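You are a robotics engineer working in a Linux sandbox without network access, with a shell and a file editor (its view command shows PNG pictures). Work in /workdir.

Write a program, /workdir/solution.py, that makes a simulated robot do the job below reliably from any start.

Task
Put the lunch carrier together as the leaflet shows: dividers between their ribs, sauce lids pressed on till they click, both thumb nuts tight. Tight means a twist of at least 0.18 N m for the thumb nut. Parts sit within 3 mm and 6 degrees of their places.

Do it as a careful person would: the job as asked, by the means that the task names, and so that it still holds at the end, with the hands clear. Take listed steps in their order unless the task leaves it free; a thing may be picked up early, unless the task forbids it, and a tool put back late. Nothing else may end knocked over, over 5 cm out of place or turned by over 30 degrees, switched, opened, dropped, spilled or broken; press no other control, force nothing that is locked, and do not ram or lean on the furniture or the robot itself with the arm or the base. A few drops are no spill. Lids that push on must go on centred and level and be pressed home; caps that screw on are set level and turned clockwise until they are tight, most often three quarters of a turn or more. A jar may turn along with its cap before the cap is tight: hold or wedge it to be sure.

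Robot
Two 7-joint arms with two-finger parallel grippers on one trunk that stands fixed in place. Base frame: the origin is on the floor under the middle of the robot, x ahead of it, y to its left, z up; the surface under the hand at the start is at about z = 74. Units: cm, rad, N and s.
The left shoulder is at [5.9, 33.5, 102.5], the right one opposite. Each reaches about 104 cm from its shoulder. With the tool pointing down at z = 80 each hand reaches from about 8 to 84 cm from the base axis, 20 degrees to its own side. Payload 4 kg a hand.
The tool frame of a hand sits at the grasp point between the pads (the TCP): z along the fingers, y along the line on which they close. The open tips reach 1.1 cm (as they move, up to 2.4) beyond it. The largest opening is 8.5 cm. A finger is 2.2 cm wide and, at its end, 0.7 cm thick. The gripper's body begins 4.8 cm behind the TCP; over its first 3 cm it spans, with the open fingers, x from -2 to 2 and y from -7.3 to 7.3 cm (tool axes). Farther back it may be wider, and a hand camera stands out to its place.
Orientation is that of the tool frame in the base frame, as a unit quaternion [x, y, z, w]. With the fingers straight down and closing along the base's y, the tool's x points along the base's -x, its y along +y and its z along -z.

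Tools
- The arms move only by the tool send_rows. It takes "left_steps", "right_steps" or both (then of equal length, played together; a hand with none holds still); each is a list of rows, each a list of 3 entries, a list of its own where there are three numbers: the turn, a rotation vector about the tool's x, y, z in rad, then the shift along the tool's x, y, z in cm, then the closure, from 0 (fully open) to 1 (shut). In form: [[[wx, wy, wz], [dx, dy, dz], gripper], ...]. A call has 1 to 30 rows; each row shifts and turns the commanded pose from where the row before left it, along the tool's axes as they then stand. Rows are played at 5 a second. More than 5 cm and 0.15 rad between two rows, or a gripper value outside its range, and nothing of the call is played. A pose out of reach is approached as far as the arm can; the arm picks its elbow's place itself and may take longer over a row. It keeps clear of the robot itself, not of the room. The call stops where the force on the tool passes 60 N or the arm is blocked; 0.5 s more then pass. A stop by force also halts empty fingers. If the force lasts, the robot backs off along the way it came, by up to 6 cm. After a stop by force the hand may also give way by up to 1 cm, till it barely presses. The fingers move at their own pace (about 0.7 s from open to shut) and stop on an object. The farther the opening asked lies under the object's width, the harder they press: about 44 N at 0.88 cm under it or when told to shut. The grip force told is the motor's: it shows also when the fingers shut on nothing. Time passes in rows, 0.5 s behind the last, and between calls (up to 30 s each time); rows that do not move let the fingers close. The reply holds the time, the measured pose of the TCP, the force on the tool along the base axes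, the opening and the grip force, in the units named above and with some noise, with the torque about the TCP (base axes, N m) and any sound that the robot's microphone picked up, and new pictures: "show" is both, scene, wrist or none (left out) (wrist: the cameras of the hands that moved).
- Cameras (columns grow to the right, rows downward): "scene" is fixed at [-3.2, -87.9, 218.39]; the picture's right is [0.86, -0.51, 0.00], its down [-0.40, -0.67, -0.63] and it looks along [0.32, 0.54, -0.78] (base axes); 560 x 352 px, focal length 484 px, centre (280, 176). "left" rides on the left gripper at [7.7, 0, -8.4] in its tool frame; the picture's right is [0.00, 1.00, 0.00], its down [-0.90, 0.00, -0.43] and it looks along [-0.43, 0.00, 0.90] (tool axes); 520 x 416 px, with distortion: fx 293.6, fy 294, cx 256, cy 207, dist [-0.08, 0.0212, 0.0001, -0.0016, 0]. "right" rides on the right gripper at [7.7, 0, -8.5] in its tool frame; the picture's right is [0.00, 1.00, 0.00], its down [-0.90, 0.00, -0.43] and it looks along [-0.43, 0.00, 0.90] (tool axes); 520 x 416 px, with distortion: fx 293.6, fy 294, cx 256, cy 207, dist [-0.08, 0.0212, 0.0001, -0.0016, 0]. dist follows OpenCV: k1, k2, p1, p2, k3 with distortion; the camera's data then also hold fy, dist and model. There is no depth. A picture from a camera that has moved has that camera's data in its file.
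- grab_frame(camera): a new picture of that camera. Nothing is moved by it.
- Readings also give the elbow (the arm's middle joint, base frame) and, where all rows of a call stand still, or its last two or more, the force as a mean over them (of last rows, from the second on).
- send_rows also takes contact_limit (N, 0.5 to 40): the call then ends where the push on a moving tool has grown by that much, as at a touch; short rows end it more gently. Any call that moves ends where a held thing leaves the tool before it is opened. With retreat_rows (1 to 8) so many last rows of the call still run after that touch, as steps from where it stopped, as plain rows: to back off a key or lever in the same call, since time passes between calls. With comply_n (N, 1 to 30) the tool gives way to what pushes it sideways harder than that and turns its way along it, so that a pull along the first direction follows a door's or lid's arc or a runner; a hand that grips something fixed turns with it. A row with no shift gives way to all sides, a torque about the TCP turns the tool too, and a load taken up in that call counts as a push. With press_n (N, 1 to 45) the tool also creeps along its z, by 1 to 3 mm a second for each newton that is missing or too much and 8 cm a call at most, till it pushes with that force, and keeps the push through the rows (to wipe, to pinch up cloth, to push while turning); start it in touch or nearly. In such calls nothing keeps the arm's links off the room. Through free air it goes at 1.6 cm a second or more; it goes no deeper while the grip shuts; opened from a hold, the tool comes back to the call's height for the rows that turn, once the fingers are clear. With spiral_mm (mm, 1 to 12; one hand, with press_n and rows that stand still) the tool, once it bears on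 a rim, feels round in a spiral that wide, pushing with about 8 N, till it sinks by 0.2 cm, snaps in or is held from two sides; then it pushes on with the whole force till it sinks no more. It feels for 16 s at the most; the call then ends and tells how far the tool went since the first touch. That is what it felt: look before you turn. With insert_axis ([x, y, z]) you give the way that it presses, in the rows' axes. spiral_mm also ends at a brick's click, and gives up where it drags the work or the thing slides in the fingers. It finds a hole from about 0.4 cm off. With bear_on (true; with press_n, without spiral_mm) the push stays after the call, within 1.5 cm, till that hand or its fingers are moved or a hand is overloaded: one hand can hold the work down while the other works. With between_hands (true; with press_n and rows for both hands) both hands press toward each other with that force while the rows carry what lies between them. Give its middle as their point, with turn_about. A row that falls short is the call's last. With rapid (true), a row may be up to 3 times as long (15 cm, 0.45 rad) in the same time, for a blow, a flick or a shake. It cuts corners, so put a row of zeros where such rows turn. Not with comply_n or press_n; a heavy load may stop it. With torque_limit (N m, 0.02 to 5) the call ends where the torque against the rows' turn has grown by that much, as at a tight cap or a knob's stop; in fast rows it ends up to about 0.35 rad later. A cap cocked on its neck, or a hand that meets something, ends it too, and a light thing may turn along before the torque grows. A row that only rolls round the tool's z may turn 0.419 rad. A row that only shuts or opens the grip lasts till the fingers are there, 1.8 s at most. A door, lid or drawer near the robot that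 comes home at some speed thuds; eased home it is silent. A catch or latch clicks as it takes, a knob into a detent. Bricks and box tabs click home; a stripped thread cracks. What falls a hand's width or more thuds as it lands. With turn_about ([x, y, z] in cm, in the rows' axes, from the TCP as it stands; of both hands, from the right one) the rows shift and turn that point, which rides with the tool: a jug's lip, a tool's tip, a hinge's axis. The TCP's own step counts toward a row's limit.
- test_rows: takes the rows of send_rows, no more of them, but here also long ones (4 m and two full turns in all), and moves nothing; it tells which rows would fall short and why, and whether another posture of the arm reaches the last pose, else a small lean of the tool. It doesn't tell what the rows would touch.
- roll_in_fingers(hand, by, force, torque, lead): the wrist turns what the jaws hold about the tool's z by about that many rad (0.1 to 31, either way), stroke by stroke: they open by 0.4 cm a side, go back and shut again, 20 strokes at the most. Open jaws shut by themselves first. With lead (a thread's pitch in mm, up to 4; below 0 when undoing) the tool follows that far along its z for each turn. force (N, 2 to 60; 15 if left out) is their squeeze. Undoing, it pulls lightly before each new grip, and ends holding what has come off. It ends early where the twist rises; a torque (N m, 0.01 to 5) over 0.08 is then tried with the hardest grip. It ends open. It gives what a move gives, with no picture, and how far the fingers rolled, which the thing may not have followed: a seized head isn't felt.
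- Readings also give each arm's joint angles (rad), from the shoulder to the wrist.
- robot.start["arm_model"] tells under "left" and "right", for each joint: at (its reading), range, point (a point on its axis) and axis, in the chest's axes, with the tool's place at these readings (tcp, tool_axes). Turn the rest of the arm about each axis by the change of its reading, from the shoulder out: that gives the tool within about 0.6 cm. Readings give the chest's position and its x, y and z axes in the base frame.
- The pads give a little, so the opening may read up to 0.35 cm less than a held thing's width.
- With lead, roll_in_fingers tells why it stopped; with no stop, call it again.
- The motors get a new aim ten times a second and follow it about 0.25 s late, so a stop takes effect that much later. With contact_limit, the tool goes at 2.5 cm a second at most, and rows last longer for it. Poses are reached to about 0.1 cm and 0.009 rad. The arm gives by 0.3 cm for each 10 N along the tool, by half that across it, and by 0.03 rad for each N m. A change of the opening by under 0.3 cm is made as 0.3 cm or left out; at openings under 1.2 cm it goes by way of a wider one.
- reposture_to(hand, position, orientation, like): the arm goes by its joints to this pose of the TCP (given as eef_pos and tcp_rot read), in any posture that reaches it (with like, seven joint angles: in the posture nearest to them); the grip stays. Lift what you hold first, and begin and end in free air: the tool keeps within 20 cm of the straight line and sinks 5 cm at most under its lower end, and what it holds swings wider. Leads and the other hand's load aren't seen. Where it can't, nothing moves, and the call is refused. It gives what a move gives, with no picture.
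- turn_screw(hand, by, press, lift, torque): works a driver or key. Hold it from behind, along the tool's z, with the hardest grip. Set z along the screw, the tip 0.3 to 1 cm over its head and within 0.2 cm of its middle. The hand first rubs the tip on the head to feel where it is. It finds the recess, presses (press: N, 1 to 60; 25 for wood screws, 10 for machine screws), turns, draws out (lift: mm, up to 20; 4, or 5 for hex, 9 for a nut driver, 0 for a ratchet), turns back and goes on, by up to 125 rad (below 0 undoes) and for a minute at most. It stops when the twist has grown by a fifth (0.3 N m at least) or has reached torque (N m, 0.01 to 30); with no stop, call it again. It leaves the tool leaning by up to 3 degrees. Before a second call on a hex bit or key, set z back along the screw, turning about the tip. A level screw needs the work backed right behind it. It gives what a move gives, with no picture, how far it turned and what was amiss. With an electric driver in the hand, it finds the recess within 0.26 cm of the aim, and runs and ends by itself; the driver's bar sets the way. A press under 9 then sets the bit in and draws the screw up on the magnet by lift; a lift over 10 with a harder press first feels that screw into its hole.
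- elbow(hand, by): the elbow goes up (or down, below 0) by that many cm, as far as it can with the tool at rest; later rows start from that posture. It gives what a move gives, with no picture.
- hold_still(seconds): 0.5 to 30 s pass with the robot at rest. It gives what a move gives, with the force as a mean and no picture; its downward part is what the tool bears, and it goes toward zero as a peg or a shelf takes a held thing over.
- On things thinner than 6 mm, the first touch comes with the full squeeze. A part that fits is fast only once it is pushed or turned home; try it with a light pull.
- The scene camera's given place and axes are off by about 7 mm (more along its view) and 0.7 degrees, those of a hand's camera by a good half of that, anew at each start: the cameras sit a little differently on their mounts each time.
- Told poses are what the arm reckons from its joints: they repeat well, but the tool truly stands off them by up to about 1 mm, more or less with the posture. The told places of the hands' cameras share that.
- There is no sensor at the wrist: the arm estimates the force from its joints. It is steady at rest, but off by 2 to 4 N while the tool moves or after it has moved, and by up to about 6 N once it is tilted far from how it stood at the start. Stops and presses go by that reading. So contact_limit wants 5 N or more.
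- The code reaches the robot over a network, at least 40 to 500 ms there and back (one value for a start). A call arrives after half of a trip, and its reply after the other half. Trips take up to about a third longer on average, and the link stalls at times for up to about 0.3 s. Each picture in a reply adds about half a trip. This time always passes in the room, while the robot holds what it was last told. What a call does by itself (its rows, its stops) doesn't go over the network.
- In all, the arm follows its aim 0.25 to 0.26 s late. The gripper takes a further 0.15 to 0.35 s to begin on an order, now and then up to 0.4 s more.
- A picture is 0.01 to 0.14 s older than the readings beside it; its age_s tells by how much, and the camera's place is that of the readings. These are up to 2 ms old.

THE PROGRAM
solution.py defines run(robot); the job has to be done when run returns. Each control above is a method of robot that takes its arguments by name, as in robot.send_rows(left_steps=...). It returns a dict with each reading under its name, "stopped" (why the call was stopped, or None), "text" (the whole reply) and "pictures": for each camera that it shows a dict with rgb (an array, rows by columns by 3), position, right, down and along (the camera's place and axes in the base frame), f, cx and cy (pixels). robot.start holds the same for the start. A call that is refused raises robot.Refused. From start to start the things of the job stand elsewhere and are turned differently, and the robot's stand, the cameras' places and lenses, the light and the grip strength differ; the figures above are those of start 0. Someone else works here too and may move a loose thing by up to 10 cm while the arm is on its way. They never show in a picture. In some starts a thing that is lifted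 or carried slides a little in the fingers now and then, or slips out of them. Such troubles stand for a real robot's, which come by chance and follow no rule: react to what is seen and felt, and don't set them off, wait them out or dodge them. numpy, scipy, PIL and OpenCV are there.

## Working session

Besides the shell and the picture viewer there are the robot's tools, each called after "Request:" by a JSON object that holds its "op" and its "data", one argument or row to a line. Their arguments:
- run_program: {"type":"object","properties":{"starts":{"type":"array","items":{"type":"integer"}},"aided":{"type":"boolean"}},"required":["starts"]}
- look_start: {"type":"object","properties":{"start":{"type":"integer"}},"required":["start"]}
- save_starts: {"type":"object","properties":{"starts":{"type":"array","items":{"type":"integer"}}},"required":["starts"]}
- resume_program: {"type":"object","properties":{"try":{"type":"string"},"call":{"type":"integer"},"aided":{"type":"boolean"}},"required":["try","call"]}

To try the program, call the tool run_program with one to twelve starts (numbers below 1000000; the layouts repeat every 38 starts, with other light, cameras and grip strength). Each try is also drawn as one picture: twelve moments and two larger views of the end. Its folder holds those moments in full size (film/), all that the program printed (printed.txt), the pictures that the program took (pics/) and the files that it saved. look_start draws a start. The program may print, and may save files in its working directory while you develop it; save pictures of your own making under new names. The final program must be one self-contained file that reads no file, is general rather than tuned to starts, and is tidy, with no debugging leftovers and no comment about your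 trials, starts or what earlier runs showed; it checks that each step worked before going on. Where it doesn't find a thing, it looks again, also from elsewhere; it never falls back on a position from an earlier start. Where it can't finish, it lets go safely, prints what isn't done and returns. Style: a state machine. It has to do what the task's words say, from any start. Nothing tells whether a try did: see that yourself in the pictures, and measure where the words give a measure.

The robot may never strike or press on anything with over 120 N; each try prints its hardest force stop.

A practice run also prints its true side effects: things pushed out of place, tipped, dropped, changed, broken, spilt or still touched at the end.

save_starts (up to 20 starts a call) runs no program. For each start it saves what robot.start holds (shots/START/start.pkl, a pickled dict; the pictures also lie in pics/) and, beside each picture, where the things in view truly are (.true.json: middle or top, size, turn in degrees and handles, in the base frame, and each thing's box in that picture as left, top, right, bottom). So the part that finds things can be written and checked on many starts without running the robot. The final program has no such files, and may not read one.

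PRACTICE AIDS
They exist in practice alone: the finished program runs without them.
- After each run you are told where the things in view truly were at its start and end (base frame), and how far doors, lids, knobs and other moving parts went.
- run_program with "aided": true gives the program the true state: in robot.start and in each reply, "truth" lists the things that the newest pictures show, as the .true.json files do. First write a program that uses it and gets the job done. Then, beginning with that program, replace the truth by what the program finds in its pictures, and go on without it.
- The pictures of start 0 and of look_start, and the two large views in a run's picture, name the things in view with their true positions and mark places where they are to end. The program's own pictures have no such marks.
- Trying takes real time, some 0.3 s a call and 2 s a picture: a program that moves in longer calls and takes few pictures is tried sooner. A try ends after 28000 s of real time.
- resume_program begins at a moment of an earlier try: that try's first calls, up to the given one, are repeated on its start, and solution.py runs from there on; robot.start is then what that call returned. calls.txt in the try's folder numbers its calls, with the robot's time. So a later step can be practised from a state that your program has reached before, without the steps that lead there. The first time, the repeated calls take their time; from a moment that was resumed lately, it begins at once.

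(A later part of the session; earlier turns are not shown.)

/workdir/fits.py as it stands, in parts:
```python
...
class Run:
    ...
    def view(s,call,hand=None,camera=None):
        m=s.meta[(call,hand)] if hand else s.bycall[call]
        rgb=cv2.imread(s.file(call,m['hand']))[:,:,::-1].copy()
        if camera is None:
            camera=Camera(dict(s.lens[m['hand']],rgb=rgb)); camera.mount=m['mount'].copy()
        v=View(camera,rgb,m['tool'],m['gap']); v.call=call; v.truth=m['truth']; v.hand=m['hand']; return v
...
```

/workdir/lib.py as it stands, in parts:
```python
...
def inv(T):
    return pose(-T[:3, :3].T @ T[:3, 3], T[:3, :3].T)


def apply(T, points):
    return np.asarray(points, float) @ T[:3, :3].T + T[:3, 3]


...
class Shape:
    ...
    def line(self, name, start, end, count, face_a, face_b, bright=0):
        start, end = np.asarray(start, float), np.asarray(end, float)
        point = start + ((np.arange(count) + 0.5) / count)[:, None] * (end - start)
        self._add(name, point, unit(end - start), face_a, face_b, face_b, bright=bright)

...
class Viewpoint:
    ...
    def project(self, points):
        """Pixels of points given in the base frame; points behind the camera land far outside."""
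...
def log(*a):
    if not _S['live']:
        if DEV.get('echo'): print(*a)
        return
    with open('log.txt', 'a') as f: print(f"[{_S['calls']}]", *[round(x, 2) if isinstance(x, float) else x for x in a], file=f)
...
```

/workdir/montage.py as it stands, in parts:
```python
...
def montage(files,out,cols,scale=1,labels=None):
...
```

```bash
cd /workdir && cat > lg.sh <<'E'
#!/bin/bash
# lg.sh RUN from to [regex-exclude]
awk -v a=${2:-0} -v b=${3:-99999} '{n=substr($1,2)+0; if(n>=a&&n<=b)print}' runs/$1*/log.txt | grep -vE "CHECKPOINT|     sup |STATE (fetch|grasp|release|choose|lower|carry|check)|mount${4:+|$4}" | cut -c1-${W:-170}
E
chmod +x lg.sh; ./lg.sh 014_start35 75 125; echo; ./lg.sh 014_start2 30 110 refit
```

```text
[76]   refit blue pot 54.11,13.02,74.52 yaw 134.4 tilt 0.2 moved [0.01 0.02 0.01] sup 0.59 393 [0.03 0.03 0.03]
[76]   refit frame 54.08,13.03,73.95 yaw 134.8 tilt 0.1 moved [-0.02 -0.01 -0.01] sup 0.58 214 [0.02 0.03 0.06]
[76]   rel [-0.03 -0.03  0.11] tilt 0.18 yaw 0.41
[76] ==  divider right 9.63 1.50,-0.00,4.27 yaw 180.0 tilt 0.0 to 54.11,13.01,74.82 yaw 134.4 tilt 0.0
[79]   refit divider 64.50,-16.54,74.60 yaw 88.7 tilt 0.7 moved [ 0.07 -0.04 -0.18] sup 0.64 79 [0.08 0.07 0.17]
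[81]   refit divider 64.42,-16.52,74.71 yaw 88.7 tilt 0.2 moved [-0.08  0.03  0.11] sup 0.67 158 [0.03 0.04 0.06]
[84]   at grasp [-0.05  0.02  0.02] gap 0.28 25.3
[86]   held divider [ 0.01 -0.02 -0.01] [ 0.   -0.02  0.02] sup 0.68 31 [0.06 0.19 0.2 ] 0.28
[88]   held divider [-0.62 -0.01 -0.17] [ 0.23 -7.58 -0.23] sup 0.65 28 [0.11 0.11 0.19] 0.28
[88]   refit blue pot 54.06,13.02,74.53 yaw 134.5 tilt 0.1 moved [-0.06  0.    0.01] sup 0.53 194 [0.04 0.04 0.08]
[90]   held divider [-0.42 -0.03 -0.7 ] [ 1.05 -8.26 -0.3 ] sup 0.67 24 [0.11 0.11 0.19] 0.28
[90]   refit blue pot 54.02,13.07,74.58 yaw 134.8 tilt 0.1 moved [-0.04  0.05  0.05] sup 0.43 302 [0.03 0.03 0.06]
[91]   seated [ 0.11 -0.06  3.26] [0.7 0.  0.4]
[91] SETBACK it does not go in
[91] STATE recover divider 208.4
[93] SETBACK it cannot be seated as it is held
[93] STATE recover divider 210.3
[97]   held divider [0.25 0.   0.7 ] [-0.52 -0.01  0.29] sup 0.6 26 [0.09 0.14 0.2 ] 0.28
[100]   set down 1.05 [-0.1  1.3  1.1]
[107]   refit divider 61.09,-11.96,74.66 yaw 90.1 tilt 0.6 moved [ 0.01  0.39 -0.39] sup 0.79 137 [0.02 0.03 0.04]
[107] ==  divider right 9.28 1.50,-0.00,4.27 yaw 180.0 tilt 0.0 to 54.02,13.06,74.88 yaw 134.8 tilt 0.0
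[109]   refit divider 61.19,-12.01,74.59 yaw 90.1 tilt 0.5 moved [ 0.1  -0.04 -0.07] sup 0.65 79 [0.08 0.06 0.17]
[111]   refit divider 61.12,-11.98,74.69 yaw 90.1 tilt 0.1 moved [-0.07  0.02  0.1 ] sup 0.68 158 [0.03 0.04 0.06]
[114]   at grasp [ 0.05 -0.01  0.02] gap 0.28 25.2
[116]   held divider [-0.01 -0.02 -0.01] [0.27 0.01 0.11] sup 0.69 31 [0.06 0.19 0.2 ] 0.28
[118]   held divider [-0.52  0.01 -0.36] [ 0.1  -7.64 -0.18] sup 0.68 28 [0.11 0.11 0.19] 0.28
[118]   refit blue pot 53.93,13.13,74.54 yaw 134.7 tilt 0.1 moved [-0.09  0.07 -0.04] sup 0.54 195 [0.04 0.04 0.08]
[119]   short [0.25 0.06 0.77] time_s: 259.9
[121]   held divider [-0.02 -0.01 -0.01] [0.21 0.05 0.  ] sup 0.67 24 [0.12 0.11 0.19] 0.28
[121]   refit blue pot 53.94,13.13,74.49 yaw 134.6 tilt 0.1 moved [ 0.01  0.   -0.05] sup 0.47 302 [0.03 0.03 0.06]
[122]   seated [ 0.1  -0.08  3.21] [-0.5 -0.5  1.7]
[122] SETBACK it does not go in
[122] STATE recover divider 262.8
[124] SETBACK it cannot be seated as it is held
[124] STATE recover divider 264.7

[30]     candidates frame ['0.45 69.04,15.55,73.81 yaw 170.8 tilt 0.5', '0.19 69.98,48.08,73.01 yaw 135.8 tilt 1.5', '0.16 75.71,-20.71,75.64 yaw 99.0 tilt 1.1']
[30]     candidates pot ['0.51 70.23,49.42,74.04 yaw 135.4 tilt 0.6', '0.49 48.55,55.63,73.98 yaw 18.4 tilt 1.1', '0.44 73.55,31.18,74.64 yaw 12.3 tilt 0.8', '0.15 74.98,
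[30]     candidates lid ['0.54 75.42,-20.70,74.94 yaw 0.0 tilt 1.1', '0.49 75.13,-6.30,74.88 yaw -3.0 tilt 0.3', '0.41 61.44,-6.45,74.58 yaw -3.0 tilt 1.3', '0.19 73.28,2
[30]     candidates frame ['0.64 69.14,15.39,73.89 yaw 170.3 tilt 0.0', '0.17 69.82,47.87,73.89 yaw 135.2 tilt 1.0', '0.16 75.85,-20.86,75.26 yaw 101.4 tilt 0.7']
[30]     candidates pot ['0.74 48.55,55.40,74.72 yaw 18.5 tilt 0.4', '0.73 73.64,30.97,74.71 yaw 12.2 tilt 0.3', '0.72 70.00,49.16,74.68 yaw 134.9 tilt 0.5', '0.21 69.97,
[30]     candidates lid ['0.74 75.59,-20.81,74.71 yaw 3.0 tilt 0.5', '0.65 75.39,-6.30,74.72 yaw -3.0 tilt 0.9', '0.62 61.58,-6.49,74.73 yaw -3.0 tilt 0.9', '0.24 73.40,2
[30]     candidates bar ['0.59 51.64,-8.10,74.79 yaw 91.3 tilt 1.3', '0.23 44.30,41.10,75.32 yaw 93.5 tilt 6.3', '0.22 74.48,-27.83,74.39 yaw 1.2 tilt 3.7']
[30]     candidates divider ['0.66 65.11,-20.93,74.74 yaw 90.8 tilt 0.5', '0.59 59.54,-21.04,74.76 yaw 90.7 tilt 1.1']
[30]     candidates cup ['0.75 57.17,37.96,74.67 yaw 3.0 tilt 1.3', '0.69 51.31,7.95,74.04 yaw -0.0 tilt 1.9', '0.39 49.13,38.01,74.21 yaw -0.5 tilt 23.1', '0.34 49.10,30
[30]     candidates cap ['0.78 49.68,37.94,74.60 yaw 3.0 tilt 2.1', '0.76 49.68,30.77,74.63 yaw -3.0 tilt 1.7', '0.12 43.87,-43.68,72.89 yaw 0.0 tilt 1.7']
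[30]     candidates nut ['0.60 52.45,-20.67,74.61 yaw -0.1 tilt 4.8', '0.59 52.52,-26.54,74.61 yaw -3.2 tilt 7.0', '0.46 90.46,61.25,74.34 yaw -3.4 tilt 10.1', '0.18 51.3
[30] site 50.00,10.00,74.00 yaw -45.0 tilt 0.0 ['frame 69.14,15.39,73.89 yaw 170.3 tilt 0.0', 'white pot 48.55,55.40,74.72 yaw 18.5 tilt 0.4', 'blue pot 73.64,30.97,74.71
[30] ==  orange cup left 3.36 -1.57,0.42,3.28 yaw 75.0 tilt 0.0 to 59.00,23.00,74.00 yaw 0.0 tilt 0.0
[37]   at grasp [0.01 0.01 0.01] gap 0.65 30.6
[39]   held orange cup [-0.03 -0.01 -0.19] [ 1.34 -3.16  0.05] sup 0.5 48 [0.05 0.05 0.12] 0.65
[40]    STOP send_rows stopped in row 7 (left hand): the held thing left the tool; the commanded pose is now the measured one
[40] SETBACK it slipped out of the fingers
[40] STATE recover orange cup 94.2
[42] STATE search orange cup 97.2
[48]     candidates cup ['0.74 51.38,7.69,73.88 yaw 3.0 tilt 1.1']
[48]     candidates cup ['0.74 51.38,7.69,73.88 yaw 3.0 tilt 1.1']
[48]   located orange cup 51.38,7.69,73.88 yaw 3.0 tilt 1.1 0.74
[48] ==  orange cup left 3.39 -0.81,1.41,3.28 yaw 30.0 tilt 0.0 to 59.00,23.00,74.00 yaw 0.0 tilt 0.0
[58]   at grasp [-0.01 -0.03 -0.03] gap 0.59 30.4
[60]   held orange cup [ 0.06 -0.05  0.  ] [ 0.19 -0.49  0.  ] sup 0.48 49 [0.07 0.03 0.13] 0.59
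[62]   held orange cup [-0.   -0.01  0.02] [ 0.04 -0.23  0.  ] sup 0.46 49 [0.07 0.03 0.13] 0.59
[64]   set down -0.11 [1.7 1.9 0.8]
[71] ==  frame left 4.39 6.60,0.00,18.28 yaw -90.0 tilt 0.0 to 50.00,10.00,74.00 yaw -45.0 tilt 0.0
[78]   at grasp [ 0.   -0.04 -0.02] gap 0.81 32.1
[80]   held frame [0.   0.25 0.06] [-0.74 -0.04 -0.02] sup 0.78 147 [0.03 0.03 0.09] 0.81
[82]   held frame [-0.02  0.02  0.05] [-0.08  0.08  0.02] sup 0.79 147 [0.04 0.02 0.09] 0.81
[84]   set down -0.05 [ 1.1  0.2 -4.6]
[91] ==  blue pot left 5.12 0.00,5.15,5.77 yaw 0.0 tilt 0.0 to 50.01,10.02,74.39 yaw 135.0 tilt 0.0
[98]   at grasp [ 0.06 -0.06  0.02] gap 0.43 29.3
[99]    STOP send_rows stopped in row 5 (left hand): the held thing left the tool; the commanded pose is now the measured one
[99] SETBACK it slipped out of the fingers
[99] STATE recover blue pot 208.0
[101] STATE search blue pot 211.0
[107]     candidates pot ['0.74 73.68,30.90,74.70 yaw 11.7 tilt 0.8', '0.17 86.51,23.22,74.49 yaw 85.3 tilt 2.9', '0.13 71.44,47.31,74.37 yaw 157.3 tilt 3.5']
[107]     candidates pot ['0.46 73.72,30.96,79.84 yaw 1.8 tilt 178.5', '0.24 74.07,28.76,75.38 yaw 19.0 tilt 17.0', '0.15 72.06,46.45,79.51 yaw -27.6 tilt 74.0', '0.13 72
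[107]   located blue pot 73.68,30.90,74.70 yaw 11.7 tilt 0.8 0.74
[107] ==  blue pot left 5.13 0.00,5.15,5.77 yaw 0.0 tilt 0.0 to 50.01,10.02,74.39 yaw 135.0 tilt 0.0
```

```bash
cd /workdir && export OMP_NUM_THREADS=1 && ALL=1 python fits.py 014_start1 173:divider 175:divider 177:divider 191:divider
```

```text
(no output)
```

View /workdir/v/m.png

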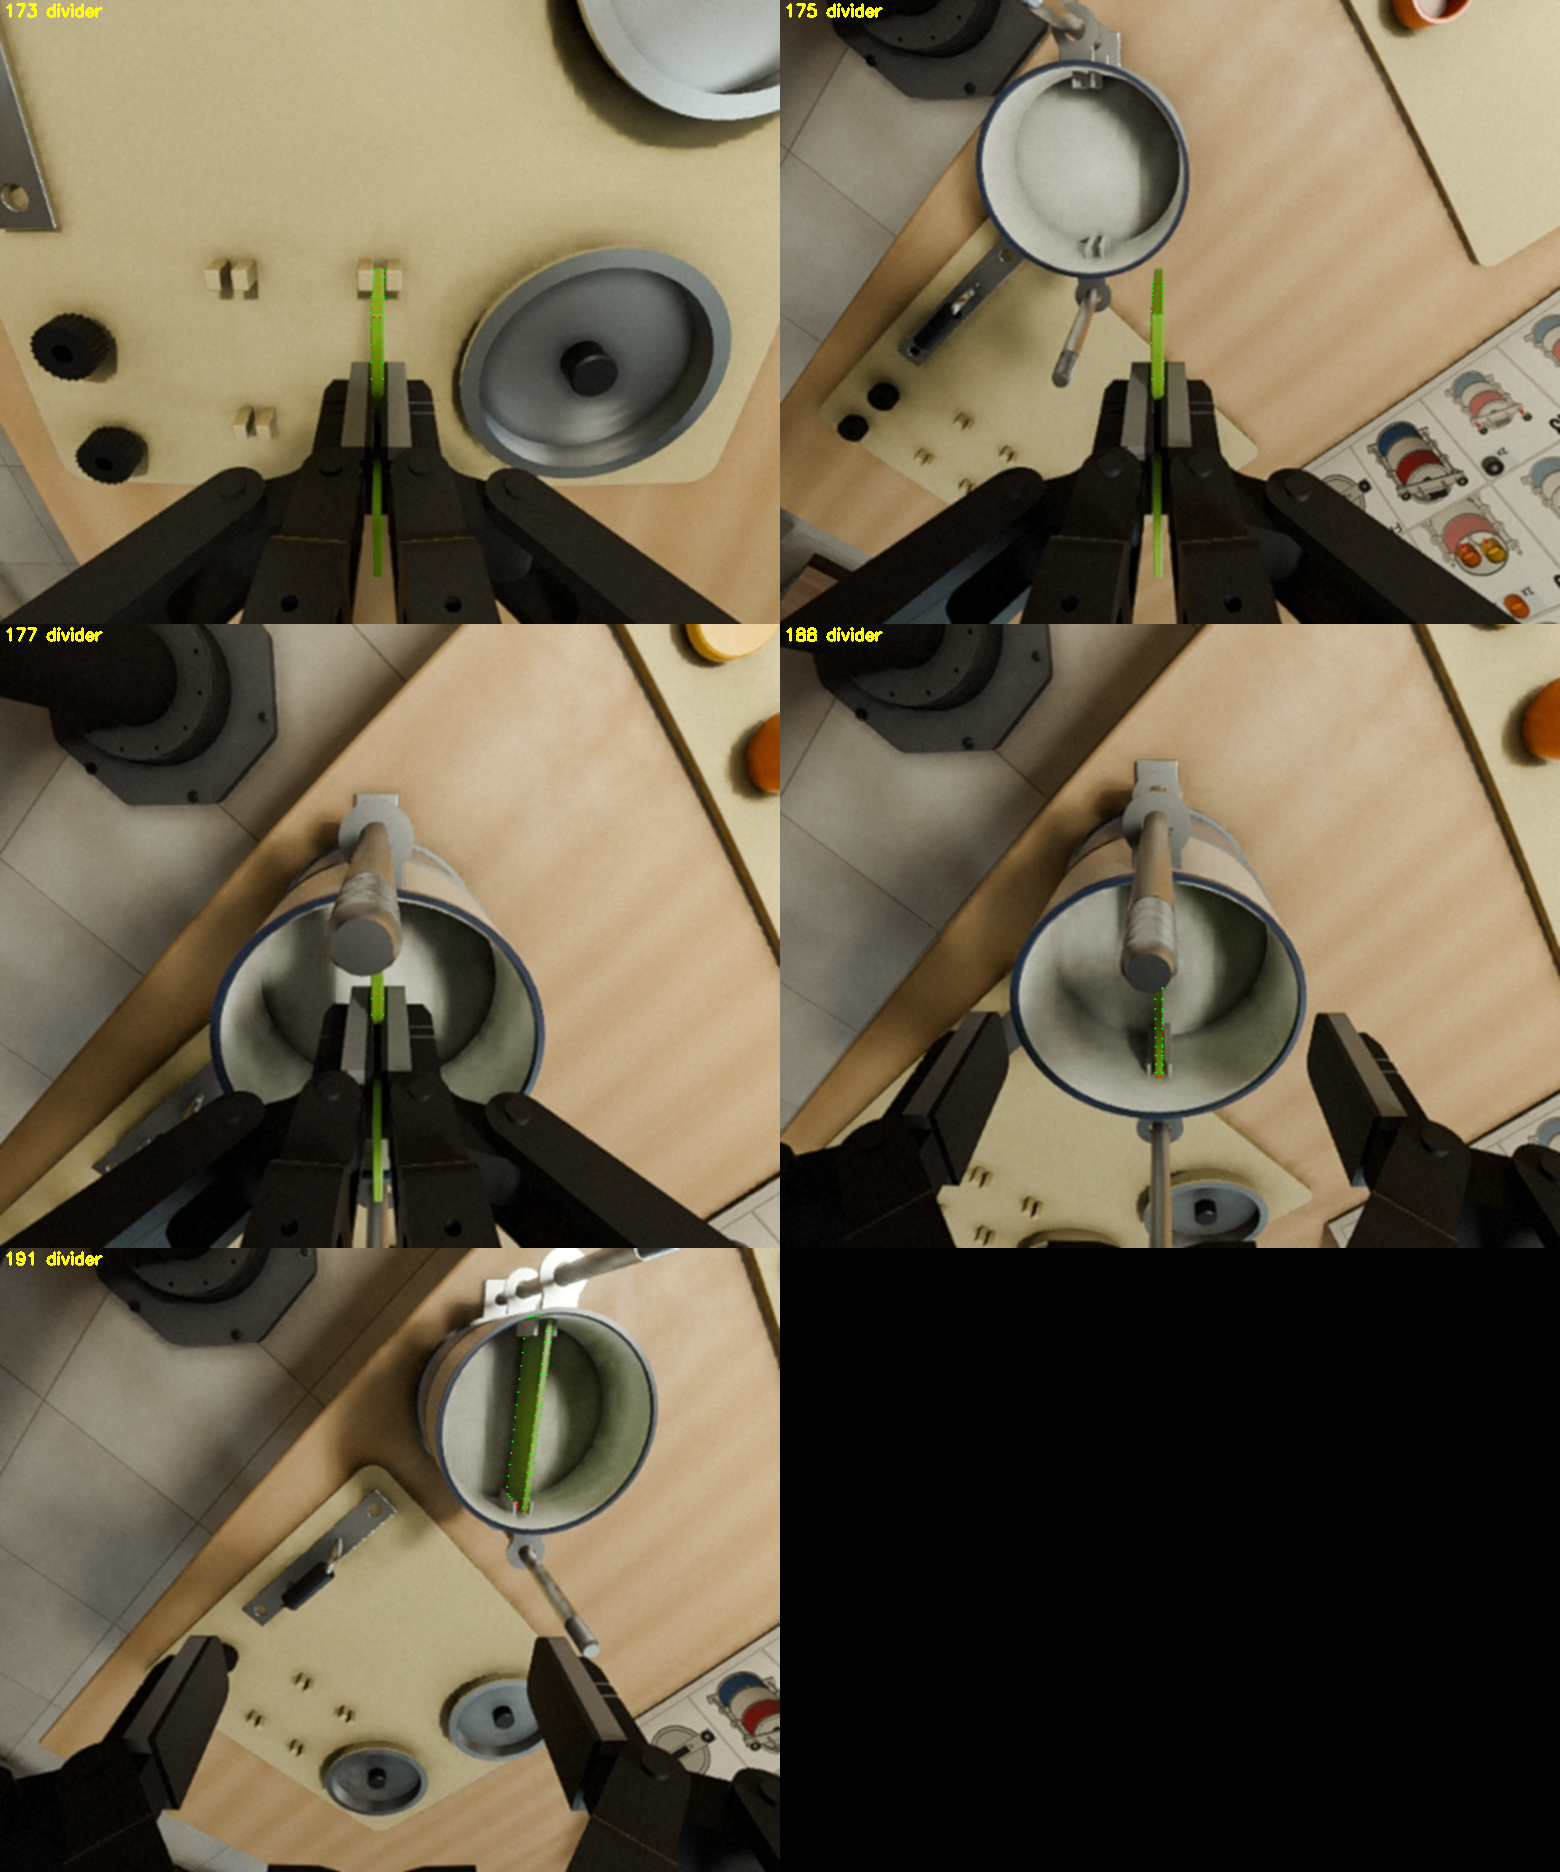

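```bash
cd /workdir && sed -n 86,94p runs/014_start35/calls.txt | cut -c1-300; sed -n 117,124p runs/014_start35/calls.txt | cut -c1-300; grep -A22 "short" runs/014_start35/log.txt | head -30 | cut -c1-200; ./lg.sh 014_start2 110 400 "refit|candid" | tail -52
```

```text
86 196.6 s send_rows
87 202.6 s send_rows
88 203.3 s send_rows
89 206.4 s send_rows
90 207.1 s send_rows
91 208.4 s send_rows
92 209.5 s send_rows
93 210.3 s send_rows
94 211.4 s send_rows
117 256.1 s send_rows
118 256.8 s send_rows
119 259.9 s send_rows
120 260.7 s send_rows
121 261.4 s send_rows
122 262.8 s send_rows
123 264.0 s send_rows
124 264.7 s send_rows
[119]   short [0.25 0.06 0.77] time_s: 259.9
left_eef_pos: [39.91, 45.95, 105.96]
left_tcp_rot: [-0.503, 0.864, 0.0, -0.003]
left_wrist_force: [-2.1, -0.2, -0.4]
left_ft_torque: [-0.01, -0.63, 0.23]
left_finger_gap: 8.52
left_grasp_force: 0.1
left_joint angles: [-0.164, 0.138, 0.237, 1.669, -0.033, 1.346, 2.494]
left_elbow: [11.7
[121]     sup 0.67 0.72
[121]   held divider [-0.02 -0.01 -0.01] [0.21 0.05 0.  ] sup 0.67 24 [0.12 0.11 0.19] 0.28
[121]   refit blue pot 53.94,13.13,74.49 yaw 134.6 tilt 0.1 moved [ 0.01  0.   -0.05] sup 0.47 302 [0.03 0.03 0.06]
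[121] STATE lower divider 261.4
[121] CHECKPOINT lower
[122]   seated [ 0.1  -0.08  3.21] [-0.5 -0.5  1.7]
[122] SETBACK it does not go in
[122] STATE recover divider 262.8
[122] CHECKPOINT recover
[124] STATE carry divider 264.7
[124] CHECKPOINT carry
[124] SETBACK it cannot be seated as it is held
[124] STATE recover divider 264.7
[124] CHECKPOINT recover
[198]   held white pot [-0.   -0.    0.02] [-0.12 -0.05  0.06] sup 0.7 98 [0.05 0.03 0.05] 0.43
[200]   held white pot [-0.    0.01 -0.01] [-0.07 -0.04 -0.03] sup 0.71 98 [0.05 0.04 0.05] 0.43
[201]   settled [0.02 0.02 9.  ] [-0.01  0.21 -0.11] [ 1.8  1.8 -2.1]
[204]   seated [ 0.05 -0.04  0.05] [0.2 1.1 5.2]
[211]   rel [-0.   -0.04  0.  ] tilt 0.24 yaw 0.28
[211] ==  divider right 4.32 1.50,-0.00,3.87 yaw 180.0 tilt 0.0 to 50.09,10.03,80.52 yaw -44.9 tilt 0.0
[219]   at grasp [-0.06  0.01  0.02] gap 0.27 27.1
[221]   held divider [-0.02  0.   -0.  ] [-0.09  0.03 -0.35] sup 0.63 26 [0.08 0.15 0.19] 0.27
[223]   held divider [-0.53  0.01 -0.39] [ 0.06 -7.33 -0.13] sup 0.7 24 [0.12 0.12 0.18] 0.27
[225]   held divider [-0.2   0.   -0.21] [ 0.02  0.04 -0.07] sup 0.48 13 [0.12 0.12 0.19] 0.27
[230]   settled [-0.14  0.09  3.26] [ 0.22 -0.04  0.07] [3.3 0.4 2.3]
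[231]   seated [-0.1   0.06  3.23] [ 2.5 -0.6 -0.1]
[231] SETBACK it does not go in
[231] STATE recover divider 474.5
[235]   held divider [0.08 0.   0.01] [ 0.02 -0.23  0.04] sup 0.65 24 [0.12 0.11 0.19] 0.27
[237]   held divider [ 0.04  0.01 -0.  ] [-0.35 -0.01  0.01] sup 0.56 24 [0.14 0.15 0.2 ] 0.27
[242]   settled [-0.2  -0.13  1.8 ] [ 0.03 -0.08  0.09] [ 5.1 -3.1  7.2]
[243]   seated [-0.16 -0.1   1.63] [ 0.3 -1.3  0.8]
[243] SETBACK it does not go in
[243] STATE recover divider 490.9
[247]   held divider [ 0.12  0.   -1.41] [ 0.27  0.07 -0.14] sup 0.58 24 [0.14 0.14 0.2 ] 0.27
[249]   held divider [-0.38 -0.   -0.51] [ 0.35 -7.81 -0.03] sup 0.56 24 [0.13 0.13 0.2 ] 0.27
[250]   seated [ 0.23 -0.4   3.19] [ 0.5 -1.9  3.2]
[250] SETBACK it does not go in
[250] STATE recover divider 502.7
[254]   held divider [ 0.09 -0.01  0.02] [-0.41 -0.14  0.32] sup 0.55 24 [0.13 0.13 0.2 ] 0.27
[256]   held divider [0.05 0.   0.01] [-0.13  0.01 -0.01] sup 0.58 24 [0.12 0.12 0.2 ] 0.27
[257]   seated [0.27 0.09 3.24] [2.8 0.  2.5]
[257] SETBACK it does not go in
[257] STATE recover divider 514.6
[261]   held divider [ 0.58 -0.    1.31] [ 0.17 -0.07 -0.08] sup 0.68 28 [0.07 0.11 0.2 ] 0.27
[263]   set down 0.64 [0.3 0.2 0.9]
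[270] ==  divider right 4.3 1.50,-0.00,3.87 yaw 180.0 tilt 0.0 to 49.26,10.68,80.51 yaw -44.7 tilt 0.0
[277]   at grasp [0.03 0.01 0.11] gap 0.27 26.8
[279]   held divider [0.01 0.01 0.01] [-0.11 -0.19 -0.15] sup 0.66 26 [0.08 0.14 0.19] 0.27
[281]   held divider [-0.62 -0.   -0.18] [ 0.04 -7.46  0.05] sup 0.72 24 [0.12 0.11 0.19] 0.27
[283]   held divider [-1.44  0.01 -0.41] [-0.39 -8.14  0.01] sup 0.33 20 [0.16 0.16 0.2 ] 0.27
[288]   settled [-0.11  0.03  3.22] [-0.16 -0.15 -0.04] [ 4.8 -1.1  9.2]
[289]   seated [-0.04  0.06  3.11] [ 1.9 -0.1  2.8]
[289] SETBACK it does not go in
[289] STATE recover divider 570.1
[293]   held divider [ 0.01 -0.01 -0.01] [ 0.55  0.13 -0.03] sup 0.21 20 [0.13 0.13 0.2 ] 0.27
[293] SETBACK it has moved in the fingers
[293] STATE recover divider 575.9
[297]   held divider [-0.   -0.04 -0.01] [ 0.36  0.11 -0.01] sup 0.33 20 [0.12 0.13 0.2 ] 0.27
[299]   held divider [ 0.1  -0.01 -1.87] [ 0.71 -8.37  0.16] sup 0.32 22 [0.14 0.14 0.2 ] 0.27
[301]   seated [0.16 0.01 4.82] [0.3 0.8 0.3]
[301] SETBACK it does not go in
[301] STATE recover divider 587.6
[303] SETBACK it cannot be seated as it is held
[303] STATE give_up divider 589.6
[309] END real 861.18 cpu 47.79
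```

```bash
cd /workdir && export OMP_NUM_THREADS=1 && cat > t7.py <<'E'
from fits import *
ims=[];lab=[]
for run,calls in (('014_start1',(87,89,91,173,175,177)),('014_start35',(86,88,90,97)),('014_start2',(221,223,225,247,261,283))):
    r=Run(run)
    first=None
    for c in calls:
        v=r.view(c); f=[f for f in r.fits if f['call']==c and f['kind']=='divider'][0]
        H=inv(v.tool)@f['T']
        if c in (87,173,86,221): first=H
        P=v.project(apply(v.tool@first,[(x,0,z) for x in (-4.87,4.87) for z in (0,3.4)]))
        u=int(P[0,0]); im=v.rgb[:,u-14:u+15,::-1][130:]
        im=cv2.resize(im,None,fx=3.3,fy=3.3,interpolation=cv2.INTER_CUBIC).copy()
        for p in P: cv2.line(im,(0,int((p[1]-130+.5)*3.3)),(14,int((p[1]-130+.5)*3.3)),(0,0,255),1)
        ims.append(im); lab.append(str(c))
montage(ims,'v/m.png',16,1,lab)
E
python t7.py
```

```text
(no output)
```

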